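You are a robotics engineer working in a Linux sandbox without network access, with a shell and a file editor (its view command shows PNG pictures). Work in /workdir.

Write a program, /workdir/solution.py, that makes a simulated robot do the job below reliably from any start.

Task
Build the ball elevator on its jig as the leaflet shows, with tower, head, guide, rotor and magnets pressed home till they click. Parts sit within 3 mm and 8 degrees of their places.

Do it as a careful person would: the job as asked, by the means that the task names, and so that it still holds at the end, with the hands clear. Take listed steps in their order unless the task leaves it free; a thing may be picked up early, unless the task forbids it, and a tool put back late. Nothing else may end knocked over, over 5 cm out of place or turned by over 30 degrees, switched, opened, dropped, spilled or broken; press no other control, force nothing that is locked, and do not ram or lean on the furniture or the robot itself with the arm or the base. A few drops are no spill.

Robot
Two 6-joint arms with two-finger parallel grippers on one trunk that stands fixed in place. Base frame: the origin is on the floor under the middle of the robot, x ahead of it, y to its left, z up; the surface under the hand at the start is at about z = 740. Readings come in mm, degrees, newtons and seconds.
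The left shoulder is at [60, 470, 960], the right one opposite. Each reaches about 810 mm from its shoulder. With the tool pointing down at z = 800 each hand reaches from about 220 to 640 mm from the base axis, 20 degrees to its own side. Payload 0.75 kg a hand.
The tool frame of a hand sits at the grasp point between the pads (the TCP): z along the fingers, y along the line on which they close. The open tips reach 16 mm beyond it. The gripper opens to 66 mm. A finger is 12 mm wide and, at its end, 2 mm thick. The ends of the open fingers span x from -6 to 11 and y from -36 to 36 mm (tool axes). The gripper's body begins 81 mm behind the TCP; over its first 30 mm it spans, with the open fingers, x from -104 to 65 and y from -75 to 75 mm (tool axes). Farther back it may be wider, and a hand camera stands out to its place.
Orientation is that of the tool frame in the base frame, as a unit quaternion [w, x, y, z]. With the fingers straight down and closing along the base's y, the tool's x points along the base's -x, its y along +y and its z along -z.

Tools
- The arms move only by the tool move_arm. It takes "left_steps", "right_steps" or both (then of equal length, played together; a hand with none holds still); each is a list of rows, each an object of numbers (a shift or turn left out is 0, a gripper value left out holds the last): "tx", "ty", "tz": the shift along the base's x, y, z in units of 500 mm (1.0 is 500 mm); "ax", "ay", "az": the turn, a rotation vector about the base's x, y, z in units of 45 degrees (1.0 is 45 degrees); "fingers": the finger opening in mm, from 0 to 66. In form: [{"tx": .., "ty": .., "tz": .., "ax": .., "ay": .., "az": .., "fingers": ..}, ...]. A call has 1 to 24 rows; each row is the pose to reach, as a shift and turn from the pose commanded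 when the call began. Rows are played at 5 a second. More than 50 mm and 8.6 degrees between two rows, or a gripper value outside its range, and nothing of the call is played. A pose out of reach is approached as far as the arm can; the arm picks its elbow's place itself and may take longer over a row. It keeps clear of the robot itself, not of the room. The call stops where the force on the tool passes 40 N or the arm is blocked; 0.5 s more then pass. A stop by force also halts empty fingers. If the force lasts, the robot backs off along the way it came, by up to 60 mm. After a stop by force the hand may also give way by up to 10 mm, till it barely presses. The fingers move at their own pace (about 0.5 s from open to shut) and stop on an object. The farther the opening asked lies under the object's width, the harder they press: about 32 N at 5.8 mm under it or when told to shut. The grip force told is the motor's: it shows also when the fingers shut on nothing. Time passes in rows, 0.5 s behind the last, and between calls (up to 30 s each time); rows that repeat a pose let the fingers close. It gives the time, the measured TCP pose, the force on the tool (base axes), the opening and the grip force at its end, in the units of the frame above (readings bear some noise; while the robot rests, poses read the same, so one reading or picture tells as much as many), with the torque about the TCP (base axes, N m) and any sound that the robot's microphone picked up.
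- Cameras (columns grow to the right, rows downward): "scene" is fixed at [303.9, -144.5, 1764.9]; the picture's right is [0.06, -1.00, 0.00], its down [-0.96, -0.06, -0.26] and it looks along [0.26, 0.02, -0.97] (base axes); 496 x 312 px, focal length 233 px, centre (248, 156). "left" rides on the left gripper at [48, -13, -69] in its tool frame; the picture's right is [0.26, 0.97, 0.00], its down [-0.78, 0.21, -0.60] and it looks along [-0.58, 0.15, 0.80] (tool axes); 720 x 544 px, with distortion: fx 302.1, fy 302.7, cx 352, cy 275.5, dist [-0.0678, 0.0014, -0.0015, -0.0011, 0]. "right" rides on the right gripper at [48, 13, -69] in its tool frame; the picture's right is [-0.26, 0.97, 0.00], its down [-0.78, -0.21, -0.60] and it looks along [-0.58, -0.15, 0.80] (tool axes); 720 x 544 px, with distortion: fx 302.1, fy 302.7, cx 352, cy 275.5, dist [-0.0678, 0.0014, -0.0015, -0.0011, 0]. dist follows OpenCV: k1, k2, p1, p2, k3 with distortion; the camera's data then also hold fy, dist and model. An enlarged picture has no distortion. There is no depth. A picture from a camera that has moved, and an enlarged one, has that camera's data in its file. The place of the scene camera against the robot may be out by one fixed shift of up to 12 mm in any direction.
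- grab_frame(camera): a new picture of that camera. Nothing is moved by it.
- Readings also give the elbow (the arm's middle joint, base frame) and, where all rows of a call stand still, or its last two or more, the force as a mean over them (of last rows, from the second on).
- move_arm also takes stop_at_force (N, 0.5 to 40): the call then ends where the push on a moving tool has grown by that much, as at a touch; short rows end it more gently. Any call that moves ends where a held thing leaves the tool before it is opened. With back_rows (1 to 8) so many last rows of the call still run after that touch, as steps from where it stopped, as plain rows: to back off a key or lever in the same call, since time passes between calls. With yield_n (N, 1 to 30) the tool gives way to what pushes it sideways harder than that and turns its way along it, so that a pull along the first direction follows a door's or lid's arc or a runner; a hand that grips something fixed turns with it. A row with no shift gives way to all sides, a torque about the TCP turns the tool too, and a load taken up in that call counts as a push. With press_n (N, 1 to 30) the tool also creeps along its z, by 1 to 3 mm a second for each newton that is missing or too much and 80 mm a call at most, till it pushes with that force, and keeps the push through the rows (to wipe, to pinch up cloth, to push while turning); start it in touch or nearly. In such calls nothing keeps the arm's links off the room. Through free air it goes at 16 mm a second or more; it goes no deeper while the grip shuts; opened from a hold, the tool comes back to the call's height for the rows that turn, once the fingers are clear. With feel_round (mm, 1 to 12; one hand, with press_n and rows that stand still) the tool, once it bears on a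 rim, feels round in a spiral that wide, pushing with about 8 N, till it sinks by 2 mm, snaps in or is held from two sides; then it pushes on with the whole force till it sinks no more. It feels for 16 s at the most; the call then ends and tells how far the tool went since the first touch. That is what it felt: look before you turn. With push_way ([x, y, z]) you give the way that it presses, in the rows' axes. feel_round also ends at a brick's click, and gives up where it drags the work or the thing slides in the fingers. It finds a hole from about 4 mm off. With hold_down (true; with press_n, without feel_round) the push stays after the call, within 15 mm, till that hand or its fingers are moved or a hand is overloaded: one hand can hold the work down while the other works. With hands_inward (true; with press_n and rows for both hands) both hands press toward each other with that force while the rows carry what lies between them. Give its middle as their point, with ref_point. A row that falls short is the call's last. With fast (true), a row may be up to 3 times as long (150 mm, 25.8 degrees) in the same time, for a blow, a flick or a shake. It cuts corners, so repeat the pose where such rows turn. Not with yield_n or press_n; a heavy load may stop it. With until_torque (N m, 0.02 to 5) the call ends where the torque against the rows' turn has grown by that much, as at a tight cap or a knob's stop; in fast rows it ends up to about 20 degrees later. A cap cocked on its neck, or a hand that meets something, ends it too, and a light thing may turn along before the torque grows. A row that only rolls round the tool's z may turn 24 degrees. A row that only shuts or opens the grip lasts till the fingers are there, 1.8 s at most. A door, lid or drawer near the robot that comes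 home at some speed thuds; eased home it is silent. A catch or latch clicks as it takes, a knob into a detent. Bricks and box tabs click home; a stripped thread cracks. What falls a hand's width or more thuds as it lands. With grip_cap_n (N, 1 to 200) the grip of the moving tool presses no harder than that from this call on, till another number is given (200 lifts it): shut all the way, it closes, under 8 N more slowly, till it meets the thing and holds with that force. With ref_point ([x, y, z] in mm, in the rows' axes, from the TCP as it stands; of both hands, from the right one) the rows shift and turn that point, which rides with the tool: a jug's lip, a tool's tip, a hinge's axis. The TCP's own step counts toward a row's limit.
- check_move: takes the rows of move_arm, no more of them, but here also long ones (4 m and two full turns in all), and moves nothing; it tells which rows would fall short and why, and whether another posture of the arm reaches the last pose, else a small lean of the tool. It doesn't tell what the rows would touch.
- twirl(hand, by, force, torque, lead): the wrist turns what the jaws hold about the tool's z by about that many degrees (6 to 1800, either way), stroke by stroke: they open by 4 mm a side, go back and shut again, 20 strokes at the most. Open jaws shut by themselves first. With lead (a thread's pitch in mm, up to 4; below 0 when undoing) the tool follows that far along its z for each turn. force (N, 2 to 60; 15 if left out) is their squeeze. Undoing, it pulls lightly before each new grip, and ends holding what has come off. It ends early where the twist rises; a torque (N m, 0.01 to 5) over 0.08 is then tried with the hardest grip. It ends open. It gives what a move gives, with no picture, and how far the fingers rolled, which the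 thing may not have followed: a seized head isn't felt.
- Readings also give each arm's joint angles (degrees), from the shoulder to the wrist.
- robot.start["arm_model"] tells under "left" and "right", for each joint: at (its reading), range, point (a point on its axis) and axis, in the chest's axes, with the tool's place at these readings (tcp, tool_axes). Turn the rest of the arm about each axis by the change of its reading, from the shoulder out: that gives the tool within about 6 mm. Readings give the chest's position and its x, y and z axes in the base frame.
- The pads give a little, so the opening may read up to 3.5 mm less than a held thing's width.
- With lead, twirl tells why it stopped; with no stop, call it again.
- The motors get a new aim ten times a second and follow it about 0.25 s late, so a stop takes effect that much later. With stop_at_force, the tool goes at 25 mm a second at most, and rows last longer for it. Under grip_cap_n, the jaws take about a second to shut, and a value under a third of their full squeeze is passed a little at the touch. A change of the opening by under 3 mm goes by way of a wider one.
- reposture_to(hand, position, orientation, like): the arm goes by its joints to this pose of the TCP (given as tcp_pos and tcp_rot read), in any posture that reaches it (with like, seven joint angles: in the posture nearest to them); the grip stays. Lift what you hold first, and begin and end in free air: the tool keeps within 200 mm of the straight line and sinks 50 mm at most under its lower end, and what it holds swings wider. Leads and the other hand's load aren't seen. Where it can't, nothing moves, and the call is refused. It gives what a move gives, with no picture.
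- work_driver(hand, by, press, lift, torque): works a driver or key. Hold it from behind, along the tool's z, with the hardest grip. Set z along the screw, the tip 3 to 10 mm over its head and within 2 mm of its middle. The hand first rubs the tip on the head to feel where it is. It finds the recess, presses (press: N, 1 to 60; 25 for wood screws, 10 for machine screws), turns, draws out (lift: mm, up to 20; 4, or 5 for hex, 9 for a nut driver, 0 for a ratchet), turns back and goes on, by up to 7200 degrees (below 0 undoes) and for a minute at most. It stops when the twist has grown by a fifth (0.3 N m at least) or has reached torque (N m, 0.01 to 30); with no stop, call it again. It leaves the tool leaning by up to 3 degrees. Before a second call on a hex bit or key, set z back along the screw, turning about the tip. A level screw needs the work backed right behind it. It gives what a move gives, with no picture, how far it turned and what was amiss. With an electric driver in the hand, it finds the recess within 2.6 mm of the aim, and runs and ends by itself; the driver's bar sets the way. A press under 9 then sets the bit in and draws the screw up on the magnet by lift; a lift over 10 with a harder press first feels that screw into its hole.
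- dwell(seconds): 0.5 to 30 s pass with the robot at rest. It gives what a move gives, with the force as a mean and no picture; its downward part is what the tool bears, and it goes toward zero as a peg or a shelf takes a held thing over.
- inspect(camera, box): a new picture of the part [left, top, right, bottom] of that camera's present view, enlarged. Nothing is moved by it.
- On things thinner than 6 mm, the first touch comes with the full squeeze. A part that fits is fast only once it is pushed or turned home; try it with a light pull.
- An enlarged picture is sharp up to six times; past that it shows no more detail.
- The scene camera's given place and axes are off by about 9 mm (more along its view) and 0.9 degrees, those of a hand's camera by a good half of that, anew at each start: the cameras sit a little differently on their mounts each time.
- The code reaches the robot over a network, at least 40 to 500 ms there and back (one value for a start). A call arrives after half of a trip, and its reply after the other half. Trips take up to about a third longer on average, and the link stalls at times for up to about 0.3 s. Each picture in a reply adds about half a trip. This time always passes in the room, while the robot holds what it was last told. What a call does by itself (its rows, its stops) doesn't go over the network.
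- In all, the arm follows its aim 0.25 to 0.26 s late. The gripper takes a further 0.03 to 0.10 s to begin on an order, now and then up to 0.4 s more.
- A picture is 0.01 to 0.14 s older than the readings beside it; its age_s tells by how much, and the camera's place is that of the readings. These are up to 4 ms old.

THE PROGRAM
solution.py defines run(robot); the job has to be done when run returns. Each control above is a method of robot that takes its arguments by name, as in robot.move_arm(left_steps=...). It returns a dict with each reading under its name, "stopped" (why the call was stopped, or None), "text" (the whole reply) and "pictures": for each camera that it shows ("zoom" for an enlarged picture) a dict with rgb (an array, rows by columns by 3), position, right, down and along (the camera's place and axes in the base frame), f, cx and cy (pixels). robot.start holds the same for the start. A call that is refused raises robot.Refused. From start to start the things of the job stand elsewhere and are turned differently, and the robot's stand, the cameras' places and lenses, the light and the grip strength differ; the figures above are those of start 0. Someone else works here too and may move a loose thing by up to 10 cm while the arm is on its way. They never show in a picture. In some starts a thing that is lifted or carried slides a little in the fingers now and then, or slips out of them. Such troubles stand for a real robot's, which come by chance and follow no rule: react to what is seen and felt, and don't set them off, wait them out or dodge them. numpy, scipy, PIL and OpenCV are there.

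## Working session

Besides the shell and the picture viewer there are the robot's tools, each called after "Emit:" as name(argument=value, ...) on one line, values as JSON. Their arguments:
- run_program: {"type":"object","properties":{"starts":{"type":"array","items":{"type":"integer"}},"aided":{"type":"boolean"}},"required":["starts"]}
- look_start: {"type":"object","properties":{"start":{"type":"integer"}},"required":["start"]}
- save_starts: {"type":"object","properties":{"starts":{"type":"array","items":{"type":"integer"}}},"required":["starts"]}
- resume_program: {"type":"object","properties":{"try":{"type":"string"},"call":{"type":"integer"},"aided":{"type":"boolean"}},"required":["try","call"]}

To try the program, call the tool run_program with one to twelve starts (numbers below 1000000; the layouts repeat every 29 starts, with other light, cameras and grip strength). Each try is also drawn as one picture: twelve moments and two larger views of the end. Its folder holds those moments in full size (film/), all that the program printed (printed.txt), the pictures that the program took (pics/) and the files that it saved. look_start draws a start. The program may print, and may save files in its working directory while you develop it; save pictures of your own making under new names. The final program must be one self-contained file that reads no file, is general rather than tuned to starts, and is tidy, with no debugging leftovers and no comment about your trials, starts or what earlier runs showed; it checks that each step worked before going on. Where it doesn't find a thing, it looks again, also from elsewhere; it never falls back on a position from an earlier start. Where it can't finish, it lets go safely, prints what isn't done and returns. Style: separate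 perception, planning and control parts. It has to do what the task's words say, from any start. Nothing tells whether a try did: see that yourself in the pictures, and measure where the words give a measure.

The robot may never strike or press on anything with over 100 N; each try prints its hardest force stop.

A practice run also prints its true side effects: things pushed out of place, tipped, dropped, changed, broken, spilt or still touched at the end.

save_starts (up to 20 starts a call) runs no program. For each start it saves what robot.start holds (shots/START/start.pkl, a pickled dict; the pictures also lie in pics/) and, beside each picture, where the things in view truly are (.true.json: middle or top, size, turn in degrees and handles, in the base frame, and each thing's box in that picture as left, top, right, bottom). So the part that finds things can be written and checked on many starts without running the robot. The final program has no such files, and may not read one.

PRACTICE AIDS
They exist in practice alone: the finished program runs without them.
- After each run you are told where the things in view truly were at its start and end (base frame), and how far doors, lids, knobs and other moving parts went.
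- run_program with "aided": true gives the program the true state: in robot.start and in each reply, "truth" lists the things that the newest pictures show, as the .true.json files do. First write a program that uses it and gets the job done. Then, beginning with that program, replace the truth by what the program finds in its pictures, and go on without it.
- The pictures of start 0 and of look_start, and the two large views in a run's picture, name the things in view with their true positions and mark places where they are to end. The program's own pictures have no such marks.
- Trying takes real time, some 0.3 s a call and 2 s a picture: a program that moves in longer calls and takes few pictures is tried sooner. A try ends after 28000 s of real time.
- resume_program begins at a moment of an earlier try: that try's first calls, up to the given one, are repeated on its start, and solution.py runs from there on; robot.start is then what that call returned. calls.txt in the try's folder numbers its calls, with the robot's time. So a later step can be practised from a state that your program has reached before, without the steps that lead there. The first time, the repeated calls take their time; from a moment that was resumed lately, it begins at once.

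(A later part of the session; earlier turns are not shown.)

```bash
cd /workdir && cat src/30_vision.py src/35_map.py
```

```text
# ======================================================================================================
# Perception: fitting shapes to the edges in pictures
# ======================================================================================================

class Body:
    """Something with a pose, and mostly a shape. One that is mounted on another moves with it."""

    def __init__(self, T, shape=None, on=None):
        self.local, self.shape, self.on = np.array(T, float), shape, on

    @property
    def T(self):
        return self.local if self.on is None else self.on.T @ self.local

    @property
    def centre(self):
        return apply(self.T, self.shape.centre)

    @property
    def pieces(self):
        T = self.T
        return [apply(T, piece) for piece in self.shape.pieces]

    def chain(self):
        return [self] + ([] if self.on is None else self.on.chain())

    def distance(self, points):
        return self.shape.distance(apply(inverse(self.T), points))

    def hides(self, points, eye, margin):
        back = inverse(self.T)
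        points, eye = apply(back, points), apply(back, eye)
        off_line = norm(np.cross(unit(points - eye), self.shape.centre - eye), axis=1)
        hidden = off_line < self.shape.radius + margin
        if hidden.any():
            hidden[hidden] = self.shape.blocks(points[hidden], eye, margin)
        return hidden


class View:
    """A picture without distortion, and the camera (a Body: x right, y down, z along) that took it."""

    def __init__(self, picture, camera, limb=None, reading=None, screens=()):
        """The limb carried the camera and read these joint angles; the screens are the robot's parts in the way."""
        self.rgb, self.f, self.camera = np.ascontiguousarray(picture["rgb"]), float(picture["f"]), camera
        self.limb, self.reading, self.screens = limb, reading, list(screens)
        self.middle = np.array([picture["cx"], picture["cy"]], float) - 0.5
        self.size = np.array(self.rgb.shape[1::-1])
        self.layers = {}

    @property
    def eye(self):
        return self.camera.T[:3, 3]

    def through(self, camera):
        """The same picture, taken to come from another camera."""
        return View(dict(rgb=self.rgb, f=self.f, cx=self.middle[0] + 0.5, cy=self.middle[1] + 0.5), camera)

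    def project(self, points):
        local = apply(inverse(self.camera.T), points)
        return self.middle + self.f * local[..., :2] / np.maximum(local[..., 2:], 1.0)

    def shows(self, pixels, border=3):
        return ((pixels > border) & (pixels < self.size - 1 - border)).all(-1)

    def rays(self, pixels):
        flat = (np.asarray(pixels, float) - self.middle) / self.f
        return unit(np.insert(flat, 2, 1, axis=-1)) @ self.camera.T[:3, :3].T

    def on_level(self, pixels, z):
        rays = self.rays(pixels)
        return self.eye + rays * (z - self.eye[2]) / np.minimum(rays[..., 2:], -0.02)

    def tint(self, colour):
        """How surely each pixel has this colour, from 0 to 1."""
        if colour not in self.layers:
            r, g, b = cv2.split(cv2.GaussianBlur(self.rgb, (0, 0), 0.7).astype(np.float32))
            if colour == "green":
                tint = (g - np.maximum(r, b) - 4) / (g + 15) * 3.2 - 0.2
            elif colour == "blue":
                tint = np.minimum((b - r - 3) / (b + 15) * 4 - 1.0, (b - g) / (b + 15) * 8 - 0.4)
            else:
                tint = np.minimum((np.minimum(r, 1.3 * g) - b - 4) / (r + 15) * 4 - 0.8, (r - g + 6) / 8)
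            self.layers[colour] = np.clip(tint, 0, 1)
        return self.layers[colour]

    def slopes(self, level):
        """The colour gradients along the columns and rows, in the picture made 2 ** level times smaller."""
        if level not in self.layers:
            image = self.rgb
            for _ in range(level):
                image = cv2.pyrDown(image)
            image = cv2.GaussianBlur(image.astype(np.float32), (0, 0), 0.6 if level else 0.9)
            self.layers[level] = [cv2.Sobel(image, -1, *order, scale=0.125) for order in ((1, 0), (0, 1))]
        return self.layers[level]

    def cover(self, pieces, grow=0):
        """The pixels that these convex pieces (base frame) cover, and so many more round them."""
        mask = np.zeros(self.size[::-1], np.uint8)
        for piece in pieces:
            if ((piece - self.eye) @ self.camera.T[:3, 2]).max() > 5:
                hull = cv2.convexHull(np.int32(np.rint(np.clip(self.project(piece), -2e4, 2e4))))
                cv2.fillConvexPoly(mask, hull, 1)
        return cv2.dilate(mask, disc(grow)) > 0

    def forget(self):
        self.layers = {}


def disc(radius):
    return cv2.getStructuringElement(cv2.MORPH_ELLIPSE, (2 * round(radius) + 1,) * 2)


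def sample(image, pixels):
    pixels = np.asarray(pixels, np.float32)
    return cv2.remap(image, pixels[..., 0], pixels[..., 1], cv2.INTER_LINEAR, borderMode=cv2.BORDER_REPLICATE)


HUES = {"green": np.float32([-0.6, 1, -0.4]), "blue": np.float32([-1, 0.25, 0.55]),
        "black": np.float32([-0.33, -0.33, -0.33])}


class Trace:
    """The edges of one body as one view should show them, and the edges that it does show nearby."""

    def __init__(self, view, body, others=(), most=400):
        self.view, self.body = view, body
        T, eye = body.T, view.eye
        points, ways, outwards, rim = body.shape.outline(apply(inverse(T), eye), most)
        world = apply(T, points)
        self.whole = len(points)
        seen = view.shows(view.project(world)) & (np.abs((unit(world - eye) * (ways @ T[:3, :3].T)).sum(1)) < 0.97)
        for other in view.screens + list(others):
            if other is not body and seen.any():
                margin = 0.8 if other.shape.colour == "black" else -0.05
                seen[seen] = ~other.hides(world[seen] + unit(eye - world[seen]) * 0.4, eye, margin)
        self.points, self.rim, world = points[seen], rim[seen], world[seen]
        self.pixels = view.project(world)
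        along = unit(view.project(world + 0.1 * ways[seen] @ T[:3, :3].T) - self.pixels)
        self.normals = along[:, ::-1] * (1, -1)
        out = view.project(world + 0.1 * outwards[seen] @ T[:3, :3].T) - self.pixels
        self.normals *= np.where((self.normals * out).sum(1) < 0, -1, 1)[:, None]
        self.scale = view.f / max(20.0, (body.centre - eye) @ view.camera.T[:3, 2])

    def __len__(self):
        return len(self.points)

    def search(self, reach):
        """Finds the three clearest edges within reach (pixels) across each point."""
        level = int(np.clip(np.ceil(np.log2(reach / 12)), 0, 3))
        steps = np.arange(-np.ceil(reach / 2 ** level) - 1, np.ceil(reach / 2 ** level) + 2)
        lines = self.pixels[:, None] / 2 ** level + steps[:, None] * self.normals[:, None]
        aside = self.normals[:, None, ::-1] * (1.5, -1.5)
        gx, gy = ((sample(g, lines - aside) + sample(g, lines + aside)) / 2 for g in self.view.slopes(level))
        nx, ny = np.float32(self.normals).T[:, :, None, None]
        across, along = gx * nx + gy * ny, gx * ny - gy * nx
        strength = np.sqrt(np.einsum("ijk,ijk->ij", across, across) / 3)
        askew = np.sqrt(np.einsum("ijk,ijk->ij", along, along) / 3)
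        trust = np.ones(len(self))
        hue = HUES.get(self.body.shape.colour)
        if hue is not None:
            strength[self.rim] = np.maximum(-across[self.rim] @ hue, 0)
            askew[self.rim] = np.abs(along[self.rim] @ hue)
            trust[~self.rim] = 0.6
        left, here, right = strength[:, :-2], strength[:, 1:-1], strength[:, 2:]
        clear = np.maximum(here - 1.5 * askew[:, 1:-1] - 0.5, 0) * (here >= left) * (here > right)
        best = np.argsort(-clear, axis=1)[:, :3]
        left, here, right, clear = (np.take_along_axis(a, best, 1) for a in (left, here, right, clear))
        offsets = (steps[best + 1] + 0.5 * (right - left) / np.maximum(2 * here - left - right, 1e-3)) * 2 ** level
        self.found = (self.pixels * self.normals).sum(1)[:, None] + np.where(clear > 0, offsets, 0)
        halo = (np.abs(best - best[:, :1]) < 5) & (here < 0.25 * here[:, :1])
        self.clarity = clear / (clear + 2.5) * ~halo
        self.trust = trust

    def misses(self, tolerance):
        """For each point the way (pixels) to the edge that suits it best, and how far that edge is believed."""
        now = (self.view.project(apply(self.body.T, self.points)) * self.normals).sum(1)
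        misses = self.found - now[:, None]
        belief = self.clarity * np.maximum(1 - (misses / tolerance) ** 2, 0) ** 2
        best = np.arange(len(self)), belief.argmax(1)
        return misses[best], belief[best]

    def weights(self, reach, share):
        """The misses and their weights in a fit that searched so far (mm) and admits that share of it."""
        miss, belief = self.misses(max(2.0, share * reach * self.scale))
        noise = 0.35 ** 2 + (max(0.05, 0.08 * reach) * self.scale) ** 2
        return miss, belief * self.trust / noise * min(1.0, 40 / len(self))

    def rates(self, body):
        """How fast each point crosses its edge, in pixels, as that body is nudged with it."""
        camera, world = self.view.camera.T, apply(self.body.T, self.points)
        local = apply(inverse(camera), world)
        depth = np.maximum(local[:, 2:], 1.0)
        inward = (self.normals * local[:, :2]).sum(1, keepdims=True) / depth
        T = body.T
        rate = np.hstack([self.normals, -inward]) * self.view.f / depth @ camera[:3, :3].T @ T[:3, :3]
        return np.hstack([rate, np.cross(apply(inverse(T), world), rate) * RAD])

    def support(self, rim_only=False):
        """The share of the points that lie on an edge of the picture."""
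        if len(self) < 8:
            return 0.0
        _, belief = self.misses(max(2.0, 0.45 * self.scale))
        weights = self.rim + 0.0 if rim_only else np.where(self.rim, 1.0, self.trust ** 3)
        return float(np.minimum(2.5 * belief, 1) @ weights / max(weights.sum(), 1))


class Tie:
    """What is known beforehand: a body's pose relative to another (or to the base frame), and how surely."""

    def __init__(self, body, spread, to=None, T=None, axes=None):
        """The spread is (mm, degrees), or six such numbers along and about the axes of a pose riding on the body."""
        self.body, self.to = body, to
        self.T = self.now() if T is None else T
        spread = np.repeat(spread, 3) if len(spread) == 2 else np.asarray(spread)
        self.weights = np.diag(1.0 / spread) @ (np.eye(6) if axes is None else carry_over(axes))

    def now(self):
        return self.body.T if self.to is None else inverse(self.to.T) @ self.body.T

    def rows(self, free):
        J = np.zeros((6, 6 * len(free)))
        for i, body in enumerate(free):
            sign = (body in self.body.chain()) - (self.to is not None and body in self.to.chain())
            if sign:
                J[:, 6 * i:6 * i + 6] = sign * carry_over(inverse(body.T) @ self.body.T)
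        return self.weights @ J, self.weights @ difference(self.now(), self.T)


def fit(pairs, free, ties, reaches, others=(), most=400):
    """Moves the free bodies (cameras too) till the bodies' edges lie on those of the views that they are paired with.

    Each reach (mm) is one round of searching for edges. Gives the last traces and the covariance of the free bodies.
    """
    traces, H = [], np.eye(6 * len(free))
    for reach in reaches:
        traces = [Trace(view, body, others, most) for view, body in pairs]
        used = [trace for trace in traces if len(trace) >= 8]
        for trace in used:
            trace.search(max(3.0, reach * trace.scale))
        for share in (1.3, 0.9, 0.6, 0.45):
            H, pull = 1e-6 * np.eye(6 * len(free)), np.zeros(6 * len(free))
            for tie in ties:
                J, miss = tie.rows(free)
                H, pull = H + J.T @ J, pull + J.T @ miss
            for trace in used:
                miss, weights = trace.weights(reach, share)
                J = np.zeros((len(trace), 6 * len(free)))
                for i, body in enumerate(free):
                    sign = (body in trace.body.chain()) - (body in trace.view.camera.chain())
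                    if sign:
                        J[:, 6 * i:6 * i + 6] = sign * trace.rates(body)
                weighted = J.T * weights
                H, pull = H + weighted @ J, pull + weighted @ miss
            for body, step in zip(free, np.linalg.solve(H, pull).reshape(-1, 6)):
                body.local = nudged(body.local, step)
    return traces, np.linalg.inv(H)


class Matcher:
    """Slides outlines over a view to find where they fit best, roughly but from far off."""

    BINS = 8

    def __init__(self, view, colour, cell):
        """The cell is the size, in pixels, of the steps of the search."""
        self.view, self.cell, self.signed = view, max(1.0, cell), colour in ("green", "blue")
        image = -80 * view.tint(colour) if self.signed else view.rgb
        image = cv2.resize(image, None, fx=1 / self.cell, fy=1 / self.cell, interpolation=cv2.INTER_AREA)
        image = cv2.GaussianBlur(np.float32(image), (0, 0), 0.7)
        gx, gy = (np.atleast_3d(cv2.Sobel(image, -1, *order, scale=0.125)) for order in ((1, 0), (0, 1)))
        channel = (gx * gx + gy * gy).argmax(-1)[..., None]
        size, angle = cv2.cartToPolar(*(np.take_along_axis(g, channel, -1)[..., 0] for g in (gx, gy)))
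        size = np.maximum(size - 0.7, 0)
        size, self.maps = size / (size + 3), []
        for k in range(self.BINS * (1 + self.signed)):
            match = np.cos(angle - np.float32(k * np.pi / self.BINS))
            match = np.maximum(match, 0) if self.signed else match
            for _ in range(3):
                match *= match
            match *= size
            self.maps.append(0.4 * match + 0.6 * cv2.dilate(match, np.ones((3, 3), np.uint8)))
        self.maps, self.pad = np.array(self.maps), 0

    def scores(self, points, ways):
        """How well edges at these points (any stack of them), running these ways, agree with the picture."""
        pixels = self.view.project(points)
        along = self.view.project(points + ways) - pixels
        bins = np.rint(np.arctan2(-along[..., 0], along[..., 1]) / np.pi * self.BINS).astype(int) % self.BINS
        seen = self.view.shows(pixels, self.cell)
        cells = ((pixels + 0.5) / self.cell * seen[..., None]).astype(int) + self.pad
        return self.maps[bins, cells[..., 1], cells[..., 0]] * seen

    def slide(self, body, reach, others=()):
        """The best score of the body's outline within reach (mm) across the line of sight, and its pose there."""
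        trace = Trace(self.view, body, others, most=70)
        keep = trace.rim if self.signed else np.ones(len(trace), bool)
        if keep.sum() < 8:
            return 0.0, body.T
        span = int(reach * trace.scale / self.cell) + 1
        if span >= self.pad:
            more = span + 2 - self.pad
            self.maps, self.pad = np.pad(self.maps, ((0, 0), (more, more), (more, more))), span + 2
        cells = np.rint((trace.pixels[keep] + 0.5) / self.cell - 0.5).astype(int) + self.pad - span
        angles = np.arctan2(trace.normals[keep, 1], trace.normals[keep, 0])
        bins = np.rint(angles / np.pi * self.BINS).astype(int) % len(self.maps)
        total = np.zeros((2 * span + 1, 2 * span + 1), np.float32)
        for k, (u, v) in zip(bins, cells):
            total += self.maps[k, v:v + 2 * span + 1, u:u + 2 * span + 1]
        _, best, _, place = cv2.minMaxLoc(cv2.GaussianBlur(total, (0, 0), 0.6))
        eye, centre = self.view.eye, body.centre
        ray = self.view.rays(self.view.project(centre) + (np.array(place) - span) * self.cell)
        return best / keep.sum(), pose(eye + ray * norm(centre - eye) - centre) @ body.T


# ======================================================================================================
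# Perception: how the arms truly stand, and where the things are
# ======================================================================================================

class Limb(Chain):
    """An arm with what is known of its errors.

    These are six joint offsets, six gives under its own weight, six for its camera's seat, and three for the height
    and tilt of its stand against the table.
    """

    USUAL = np.r_[np.zeros(7), 0.01, 0.01, 0.18, 0.11, np.zeros(10)]
    SPREAD = np.r_[1.5, 1.5, 1.5, 3, 3, 3, 0.001, 0.015, 0.025, 0.05, 0.06, 0.001, 4, 4, 7, 0.4, 0.4, 0.4, 2, 0.35, 0.35]
    MOUNT, STAND = slice(12, 18), slice(18, 21)

    def __init__(self, hand, shoulder, told_mount):
        super().__init__(hand, shoulder)
        self.hand, self.told_shoulder, self.told_mount = hand, self.shoulder, told_mount
        self.assume(self.USUAL)

    def assume(self, errors):
        rise, *tilt = errors[self.STAND]
        stand = shift(z=rise) @ turn_about(MIDDLE, tilt + [0])
        self.errors, self.mount = errors, nudged(self.told_mount, errors[self.MOUNT])
        self.shoulder, self.stand = apply(stand, self.told_shoulder), stand[:3, :3]

    def true(self, reading):
        return reading + self.errors[:6] + self.errors[6:12] * self.loads(reading)

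    def reading(self, q):
        return q - self.errors[:6] - self.errors[6:12] * self.loads(q - self.errors[:6])

    def camera(self, reading):
        return self.tool(self.true(reading)) @ self.mount

    def camera_rates(self, reading):
        """The camera's step, in its own axes, for one unit of each error."""
        joints = carry_over(self.mount) @ self.rates(self.true(reading))
        stand = carry_over(pose(-MIDDLE) @ self.camera(reading))[:, 2:5]
        return np.hstack([joints, joints * self.loads(reading), np.eye(6), stand])

    def room(self, q):
        """How far (degrees) each posture stays from the nearest joint limit."""
        reading = q - self.errors[:6]
        return np.minimum(reading - JOINT_LOW, JOINT_HIGH - reading).min(-1)


class Thing(Body):
    """A part of the kit, or something that stands near it."""

    def __init__(self, kind, T, on=None):
        super().__init__(T, SHAPES[kind], on)
        self.kind = kind


def level_tie(body, across, height, tilt, yaw):
    """A tie to the body's present pose whose spreads are given in level axes about its centre."""
    return Tie(body, (across, across, height, tilt, tilt, yaw), axes=pose(body.shape.centre, body.T[:3, :3].T))


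class Map:
    """Estimates the arms' errors and the things' poses together, from sightings by the hand cameras."""

    CAMERA_NOISE = np.diag(np.repeat([0.3, 0.1], 3) ** 2)

    def __init__(self, limbs):
        self.limbs, self.things, self.sightings = list(limbs), [], []
        shared = 0.9 * (np.arange(len(Limb.SPREAD)) >= Limb.STAND.start) * Limb.SPREAD ** 2
        self.covariance = np.diag(np.tile(Limb.SPREAD, 2) ** 2) + np.kron(1 - np.eye(2), np.diag(shared))
        self.expected = {limb: limb.errors.copy() for limb in self.limbs}

    def span(self, item):
        size = len(Limb.SPREAD)
        if item in self.limbs:
            return np.arange(size) + size * self.limbs.index(item)
        return np.arange(6) + 2 * size + 6 * self.things.index(item)

    def seat_camera(self, limb, mount, covariance):
        errors, span = limb.errors.copy(), self.span(limb)[Limb.MOUNT]
        errors[Limb.MOUNT] = self.expected[limb][Limb.MOUNT] = difference(limb.told_mount, mount)
        limb.assume(errors)
        self.covariance[np.ix_(span, span)] = covariance + np.diag(np.array([0.2, 0.2, 0.4, 0.06, 0.06, 0.1]) ** 2)

    def add(self, thing, flat=True):
        """Takes in a thing; one that lies flat keeps the height and tilt that it comes with."""
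        self.things.append(thing)
        self.expected[thing], self.covariance = thing.T, np.pad(self.covariance, (0, 6))
        self.loosen(thing, *((100, 0.2, 0.15, 30) if flat else (100, 0.7, 20, 30)))

    def loosen(self, thing, *spreads):
        """Allows for the thing having moved by about these spreads (as for level_tie)."""
        weights, span = level_tie(thing, *spreads).weights, self.span(thing)
        self.covariance[np.ix_(span, span)] += inverse(weights.T @ weights)

    def drop(self, thing):
        if thing in self.things:
            span = self.span(thing)
            self.covariance = np.delete(np.delete(self.covariance, span, 0), span, 1)
            self.things.remove(thing)
            self.sightings = [s for s in self.sightings if s[2] is not thing]

    def note(self, view, thing, T, traces):
        """Notes that the view showed the thing at pose T, by these traces."""
        relative, at = inverse(view.camera.T) @ T, Body(T)
        information = 1e-4 * np.eye(6)
        for trace in traces:
            if len(trace) >= 8:
                J = trace.rates(at)
                information += J.T * trace.weights(0.6, 0.5)[1] @ J
        carried = carry_over(relative)
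        depth = np.r_[0.004 * (thing.shape.centre - inverse(relative)[:3, 3]), 0, 0, 0]
        noise = carried @ self.CAMERA_NOISE @ carried.T + np.outer(depth, depth)
        noise += np.diag(np.repeat([0.1, 10 / thing.shape.radius], 3) ** 2)
        self.sightings.append((view.limb, view.reading, thing, relative, inverse(inverse(information) + noise)))

    def solve(self, keep_open=False):
        """Brings everything into line with the sightings; unless they are kept open, they are then folded in."""
        prior = inverse(self.covariance)
        for leniency in (1e4, 300, 40, 40):
            H = prior.copy()
            pull = prior @ np.concatenate([self.expected[limb] - limb.errors for limb in self.limbs]
                                          + [difference(thing.T, self.expected[thing]) for thing in self.things])
            for limb, reading, thing, relative, information in self.sightings:
                miss = difference(thing.T, limb.camera(reading) @ relative)
                J = np.hstack([-carry_over(relative) @ limb.camera_rates(reading), np.eye(6)])
                weighted = J.T @ information / (1 + miss @ information @ miss / leniency)
                span = np.r_[self.span(limb), self.span(thing)]
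                H[np.ix_(span, span)] += weighted @ J
                pull[span] += weighted @ miss
            step = np.linalg.solve(H, pull)
            for limb in self.limbs:
                limb.errors = limb.errors + step[self.span(limb)]
            for thing in self.things:
                thing.local = nudged(thing.local, step[self.span(thing)])
        if not keep_open:
            self.covariance, self.sightings = inverse(H), []
            self.expected = {limb: limb.errors for limb in self.limbs} | {thing: thing.T for thing in self.things}
```

```bash
cd /workdir && cat src/40_finding.py
```

```text
# ======================================================================================================
# Perception: finding the things in pictures
# ======================================================================================================

SURE = dict.fromkeys(PARTS, 0.6) | {"motor": 0.55, "magnet": 0.62}   # the quality from which a sighting is believed


def fit_mount(limb, shots):
    """The camera's pose in the tool frame and its covariance, from views of the fingers at known openings."""
    camera = Body(limb.told_mount)
    ties = [Tie(camera, Limb.SPREAD[Limb.MOUNT])]
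    pairs = [(view.through(camera), Body(np.eye(4), finger_shape(round(opening, 1), False))) for view, opening in shots]
    trials = []
    for step in itertools.product((-3, 3), (-3, 3), (-9, 0, 9)):
        camera.local = limb.told_mount @ pose(step)
        traces, _ = fit(pairs, [camera], ties, (6, 4, 2.5, 1.2), most=60)
        trials.append((sum(trace.support(True) for trace in traces), camera.local))
    camera.local = max(trials, key=first)[1]
    traces, covariance = fit(pairs, [camera], ties, (1.2, 0.8, 0.6))
    return camera.local, covariance, np.mean([trace.support(True) for trace in traces])


@lru_cache(maxsize=None)
def rests(kind):
    """The poses in which a part can lie on a level surface, with its centre over the origin."""
    shape = SHAPES[kind]
    grid = np.stack(np.meshgrid(*np.linspace(shape.low, shape.high, 22).T), -1).reshape(-1, 3)
    middle = grid[shape.distance(grid) < 0].mean(0)
    hull, found = ConvexHull(shape.corners), []
    for corners, plane in sorted(zip(shape.corners[hull.simplices], hull.equations), key=lambda face: face[1][2]):
        shares = np.linalg.solve((corners - middle).T, plane[:3])
        if shares.min() > -0.03 * shares.sum() and all(angle_between(twin[:3, :3] @ plane[:3], down) > 9
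                                                       for down in found for twin in twins(kind)):
            found.append(plane[:3])
    if kind == "magnet":
        found = [-Z, X]
    turned = [turn(turn_between(down + 1e-9 * X, -Z)) @ pose(-shape.centre) for down in found]
    return [shift(z=-apply(T, shape.corners)[:, 2].min()) @ T for T in turned]


def blobs(mask, least):
    """The pixels of each connected patch of at least so many pixels, the largest first."""
    count, labels, stats, _ = cv2.connectedComponentsWithStats(np.uint8(mask))
    order = sorted(range(1, count), key=lambda k: -stats[k, 4])
    return [np.argwhere(labels == k)[:, ::-1] for k in order if stats[k, 4] >= least]


def find_jig(view):
    """The jig's pose and traces in a view whose own pose may be well off, or None."""
    for pixels in blobs(cv2.morphologyEx(np.uint8(view.tint("blue") > 0.4), cv2.MORPH_CLOSE, np.ones((5, 5))), 1500)[:3]:
        rim = cv2.convexHull(np.int32(pixels))[:, 0]
        centre, sides, angle = cv2.minAreaRect(np.float32(view.on_level(rim, TABLE + 12)[:, :2]))
        size = np.sqrt(sides[0] * sides[1] / (153 * 113))
        if not 0.8 < size < 1.25:
            continue
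        centre = view.eye + (np.r_[centre, TABLE + 12] - view.eye) / size
        trials = []
        for half_turn in (0, 180):
            jig = Thing("jig", pose(centre - 12 * Z) @ turn(Z * (angle + 90 * (sides[0] < sides[1]) + half_turn)))
            traces, _ = fit([(view, jig)], [jig], [Tie(jig, (30, 8))], (14, 10, 6, 4, 2.5, 1.5, 1), most=150)
            trials.append((traces[0].support(), jig.T, traces))
        support, T, traces = max(trials, key=first)
        if support > 0.75 and len(traces[0]) > 0.6 * traces[0].whole and angle_between(T[:3, 2], Z) < 10:
            return T, traces
    return None


def oblong_edges(half_x, half_y, count):
    """Points along the sides of a level oblong, and the sides' directions."""
    corners = np.array([(-1, -1, 0), (1, -1, 0), (1, 1, 0), (-1, 1, 0)]) * (half_x, half_y, 0)
    ways = np.repeat(np.roll(corners, -1, 0) - corners, count, 0)
    return np.repeat(corners, count, 0) + ways * np.tile((np.arange(count) + 0.5) / count, 4)[:, None], unit(ways)


def find_leaflet(views):
    """The leaflet's stand, which faces the robot from behind the kit."""
    points, ways = oblong_edges(148.5, 210, 12)
    face = shift(-29, 0, 132.5) @ turn(Y * -63.2)
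    weights = np.exp(-apply(face, points)[:, 2] / 150)
    places = np.float32(list(itertools.product(range(620, 980, 8), range(-400, 400, 8), [TABLE])))
    matchers, trials = [Matcher(view, "plain", view.f / 75) for view in views], []
    for yaw in range(-42, 43, 3):
        T = turn(Z * yaw) @ face
        scores = sum(matcher.scores(places[:, None] + apply(T, points), ways @ T[:3, :3].T) for matcher in matchers) @ weights
        trials.append((scores.max(), pose(places[scores.argmax()]) @ turn(Z * yaw)))
    leaflet = Thing("leaflet", max(trials, key=first)[1])
    fit([(view, leaflet) for view in views], [leaflet], [level_tie(leaflet, 10, 0.01, 0.01, 3)], (12, 8, 5), most=100)
    return leaflet


class Plan:
    """The edges that many views agree on at one level, as seen from above."""

    CELL, BINS, LOW, SIZE = 5.0, 16, np.array([-100.0, -900.0]), (280, 360)

    def __init__(self, views, z):
        cells = np.insert(np.moveaxis(np.indices(self.SIZE), 0, -1) * self.CELL + self.LOW, 2, z, axis=-1)
        self.maps, count = np.zeros((self.BINS,) + self.SIZE, np.float32), np.full(self.SIZE, 0.5, np.float32)
        for view in views:
            matcher, pixels = Matcher(view, "plain", view.f / 90), view.project(cells)
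            seen = view.shows(pixels) & (norm(cells - view.eye, axis=-1) < 700)
            seen[seen] = ~view.cover(view.screens[0].pieces, 10)[tuple(np.int32(pixels[seen]).T[::-1])]
            count += seen
            for k in range(self.BINS):
                self.maps[k][seen] += matcher.scores(cells[seen], heading(180 * k / self.BINS))
        self.maps /= count

    def find(self, half_x, half_y, yaws, taken=()):
        """The score and the pose on the table of the best oblong of this size, away from those already taken."""
        points, ways = oblong_edges(half_x, half_y, 24)
        centres = np.moveaxis(np.indices(self.SIZE), 0, -1) * self.CELL + self.LOW
        allowed = np.all([norm(centres - T[:2, 3], axis=-1) > 1.9 * half_x for T in taken], 0)
        trials = []
        for yaw in yaws:
            steps = np.rint(apply(turn(Z * yaw), points)[:, :2] / self.CELL).astype(int)
            bins = np.rint((np.arctan2(ways[:, 1], ways[:, 0]) / RAD + yaw) / 180 * self.BINS).astype(int) % self.BINS
            sides = [sum(np.roll(self.maps[k], -step, (0, 1)) for k, step in zip(bins[i:i + 24], steps[i:i + 24]))
                     for i in range(0, 96, 24)]
            scores = np.sqrt(np.array(sides) / 24).mean(0) ** 2 * allowed
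            trials.append((scores.max(), shift(*centres.reshape(-1, 2)[scores.argmax()], TABLE) @ turn(Z * yaw)))
        return max(trials, key=first)


def total_support(views, body):
    traces = [trace for trace in (Trace(view, body) for view in views) if len(trace) >= 8]
    for trace in traces:
        trace.search(4)
    return sum(trace.support() * len(trace) for trace in traces) / max(1, sum(map(len, traces)))


def find_furniture(views):
    """The table and the trays."""
    found = [Thing("table", Plan(views, TABLE).find(400, 625, np.arange(-2, 2.1, 0.5))[1])]
    plan, places = Plan(views, TABLE + 8), []
    for _ in range(2):
        score, T = plan.find(109, 109, range(0, 90, 2), places)
        log("tray", score)
        if score > 0.25:
            places.append(T)

    def brightness(T):
        floor = apply(T, oblong_edges(60, 60, 10)[0])
        return np.median(np.concatenate([sample(view.rgb, view.project(floor)[None])[0][view.shows(view.project(floor))]
                                         for view in views]))

    for kind, T in zip(("white tray", "dark tray"), sorted(places, key=brightness, reverse=True)):
        near = sorted(views, key=lambda view: norm(view.on_level(view.size / 2, TABLE) - T[:3, 3]))[:5]
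        tray = Thing(kind, T)
        fit([(view, tray) for view in near], [tray], [level_tie(tray, 10, 0.01, 0.01, 3)], (6, 4, 2.5, 1.5), most=150)
        found.append(max((Thing(kind, tray.T @ turn(Z * yaw)) for yaw in range(0, 360, 90)),
                         key=lambda turned: total_support(near, turned)))
        for view in near:
            view.forget()
    return found


def level_at(point, things):
    """The height of the table or tray under a point."""
    over = [np.abs(apply(inverse(thing.T), point)[:2]).max() < 109 for thing in things if "tray" in thing.kind]
    return TABLE + TRAY_FLOOR * any(over)


class Clues:
    """Where the views show edges of many directions that no known thing accounts for."""

    GRID = np.float32(np.stack(np.meshgrid(range(150, 900, 4), range(-740, 660, 4), TABLE + 12), -1)[:, :, 0])

    def __init__(self, views, things):
        self.views, self.layers, self.open = views, [], np.ones(self.GRID.shape[:2], bool)
        for view in views:
            gx, gy = (np.take_along_axis(g, np.hypot(*view.slopes(0)).argmax(-1)[..., None], -1)[..., 0] for g in view.slopes(0))
            view.forget()
            strength = np.hypot(gx, gy) + 1e-3
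            least = 3 * np.median(strength[::4, ::4]) + 0.6 + 0.012 * cv2.blur(view.rgb.mean(-1, dtype=np.float32), (15, 15))
            weight = np.clip(strength / least - 1, 0, 1.5) / strength ** 2
            self.layers.append(self.shrunk(np.dstack([gx * gx * weight, gy * gy * weight, gx * gy * weight, np.ones_like(gx)])))
            self.hide(view, [piece for screen in view.screens for piece in screen.pieces], 8)
        for thing in things:
            self.explain(thing)

    @staticmethod
    def shrunk(image):
        return cv2.resize(np.float32(image), None, fx=1 / 3, fy=1 / 3, interpolation=cv2.INTER_AREA)

    def hide(self, view, pieces, grow):
        self.layers[self.views.index(view)] *= 1 - self.shrunk(view.cover(pieces, grow * view.f / 300))[..., None]

    def explain(self, thing):
        pieces = thing.pieces
        if thing.kind == "table":
            self.open &= (np.abs(apply(inverse(thing.T), self.GRID)[..., :2]) < (385, 605)).all(-1)
            return
        if "tray" in thing.kind:
            pieces = [piece for piece, own in zip(pieces, thing.shape.pieces) if np.abs(own[:, :2]).max() < 100]
            pieces += [apply(thing.T @ turn(Z * yaw), box(100, 113, 100, 113, 0, 11)) for yaw in range(0, 360, 90)]
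        for view in self.views:
            self.hide(view, pieces, 10 if thing.kind == "leaflet" else 2.5)

    def take(self):
        """The most marked place that hasn't been taken yet, and how marked it is."""
        votes, count = np.zeros(self.open.shape), np.full(self.open.shape, 0.4)
        for view, layer in zip(self.views, self.layers):
            scale = view.f / (view.eye[2] - TABLE)
            pixels = view.project(self.GRID)
            xx, yy, xy, seen = cv2.split(sample(cv2.GaussianBlur(layer, (0, 0), 1.5 * scale), (pixels - 1) / 3))
            weight = view.shows(pixels) * seen * np.minimum(1, 330 / norm(self.GRID - view.eye, axis=-1)) ** 3
            votes += weight * np.sqrt(scale * np.maximum(xx + yy - 1.1 * np.hypot(xx - yy, 2 * xy), 0))
            count += weight
        votes *= self.open / count
        place = self.GRID.reshape(-1, 3)[votes.argmax()].astype(float)
        self.open &= norm(self.GRID - place, axis=-1) > 16
        return place, votes.max()


def quality(view, body, others=()):
    """How well the view bears out that the body is there, from 0 to 1."""
    trace = Trace(view, body, others, 200)
    if len(trace) < max(8, 0.3 * trace.whole):
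        return 0.0
    trace.search(4)
    score = (trace.support() + trace.support(True)) / 2
    inside = view.cover(body.pieces)
    green = view.tint("green") > 0.45
    if body.shape.colour == "green":
        near = view.cover(body.pieces, min(12, 3 * trace.scale))
        near &= ~view.cover([piece for other in view.screens + list(others) for piece in other.pieces
                             if other is not body and other.shape.radius < 70 or other in view.screens])
        return score * ((inside & green & near).sum() / max(1, ((inside | green) & near).sum())) ** 2
    return score * (1 - max(0.0, green[inside].mean() - 0.2))


def looks_like(view, thing):
    """Whether the colours suit a part that isn't green."""
    inside = view.cover(thing.pieces)
    brass, grey = (view.tint("brass")[inside] > 0.3).mean(), view.rgb.mean(-1)
    if thing.kind in ("motor", "magnet"):
        return (brass > 0.03) == (thing.kind == "motor")
    round_it = view.cover(thing.pieces, 14) & ~inside
    return np.percentile(grey[inside], 75) > 1.05 * np.median(grey[round_it])


def green_middle(view, place):
    """The middle of the green patch at this place, or None."""
    for pixels in blobs(view.tint("green") > 0.45, 100):
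        ground = view.on_level(pixels[::5], place[2])
        if norm(ground - place, axis=1).min() < 14:
            return ground.mean(0)
    return None


def laid_down(view, thing, things):
    """The pose of the thing after it has slid along the line of sight till it lies on the table or a tray."""
    T = thing.T
    for _ in range(2):
        centre = apply(T, thing.shape.centre)
        ray = centre - view.eye
        T = pose(ray / ray[2] * (level_at(centre, things) - apply(T, thing.shape.corners)[:, 2].min())) @ T
    return T


def same_pose(kind, A, B, distance, angle):
    centre = pose(SHAPES[kind].centre)
    if kind == "magnet":
        return gap(A @ centre, B @ centre)[0] < distance and abs(A[:3, 2] @ B[:3, 2]) > np.cos(angle * RAD)
    return any(np.less(gap(A @ twin @ centre, B @ centre), (distance, angle)).all() for twin in twins(kind))


def guesses(view, kind, spot, things, reach, unusual=False):
    """The likeliest poses of a part that lies within reach (mm) of the spot, each with its quality, the best first."""
    shape, trials = SHAPES[kind], []
    matcher = Matcher(view, shape.colour, view.f / norm(spot - view.eye) * np.clip(shape.radius / 24, 0.6, 2))
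    for rest in rests(kind)[:None if unusual else USUAL_RESTS.get(kind, 1)]:
        upright = abs(rest[2, 2]) > 0.99
        period = {"magnet": 10 if upright else 180, "rotor": 120 if upright else 360}.get(kind, 360)
        for yaw in range(0, period, 12):
            thing = Thing(kind, shift(*spot[:2], level_at(spot, things)) @ turn(Z * yaw) @ rest)
            score, thing.local = matcher.slide(thing, reach)
            trials.append((score, thing))
    chosen = []
    for _, thing in sorted(trials, key=first, reverse=True)[:40]:
        if len(chosen) < 8 and not any(same_pose(kind, thing.T, other.T, 5, 14) for other in chosen):
            chosen.append(thing)
    near = [thing for thing in things if thing.kind in PARTS and norm(thing.centre - spot) < 150]
    for thing in chosen:
        thing.local = laid_down(view, thing, things)
        tie = level_tie(thing, 6, 1, 6 if shape.colour == "green" else 2, 10)
        fit([(view, thing)], [thing], [tie], np.array([3, 2, 1.3, 0.8]) * min(1, 0.4 + shape.radius / 45), near, 100)
    return sorted(((quality(view, thing, near), thing) for thing in chosen), key=first, reverse=True)


def fit_jointly(views, thing, others, reaches=(2.5, 1.6, 1, 0.7)):
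    """Fits one thing to several views, each of which may be a little off; gives the mean quality."""
    cameras = [view.camera for view in views]
    before = [camera.local for camera in cameras]
    ties = [level_tie(thing, 5, 3, 12, 12)] + [Tie(camera, (0.35, 0.06)) for camera in cameras]
    fit([(view, thing) for view in views], [thing] + cameras, ties, reaches, others, 100)
    score = np.mean([quality(view, thing, others) for view in views])
    for camera, T in zip(cameras, before):
        camera.local = T
    return score


def best_pose(views, thing, things):
    """The pose that suits all these views best, out of the present one and those that each view suggests."""
    others = [other for other in things if other is not thing]
    near = [other for other in others if other.kind in PARTS and norm(other.centre - thing.centre) < 150]
    tried, results = [], []

    def attempt(T, reaches=(2.5, 1.6, 1, 0.7)):
        if not any(same_pose(thing.kind, T, known, 2, 7) for known in tried):
            trial = Thing(thing.kind, T)
            results.append((fit_jointly(views, trial, near, reaches), trial.T))
            tried.extend([T, trial.T])

    attempt(thing.T)
    for unusual, view in itertools.product((False, True), views):
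        if len(results) > 1 and max(results, key=first)[0] > (0.75 if unusual else 0.88):
            break
        for _, guess in guesses(view, thing.kind, thing.centre, others, 10, unusual)[:3]:
            attempt(guess.T)
        attempt(turn_about(thing.centre, Z * 180) @ thing.T)
    if max(results, key=first)[0] < 0.75:
        for angle, azimuth in itertools.product((15, 32), range(0, 360, 60)):
            attempt(turn_about(thing.centre, heading(azimuth) * angle) @ max(results, key=first)[1], (5, 3.5, 2.5, 1.6, 1, 0.7))
    log("   poses", thing.kind, np.array(sorted([r[0] for r in results])[::-1][:5]))
    return max(results, key=first)


def at_rest(kind, T, things):
    """The pose made to lie exactly on the table or tray, if it nearly does, and whether it lies on a flat face."""
    shape = SHAPES[kind]
    centre = apply(T, shape.centre)
    ups = np.vstack([T[:3, :3].T, -T[:3, :3].T])
    if kind == "magnet":
        ups = np.vstack([ups[[2, 5]], unit(Z - T[:3, 2] * T[2, 2] + 1e-9 * X)])
    up = ups[ups[:, 2].argmax()]
    flat = angle_between(up, Z) < (8 if kind == "magnet" else 2.5) and kind != "guide"
    if flat:
        T = turn_about(centre, turn_between(up, Z)) @ T
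    rise = level_at(centre, things) - apply(T, shape.corners)[:, 2].min()
    return shift(z=rise * (abs(rise) < 2.5)) @ T, flat and abs(rise) < 2.5
```

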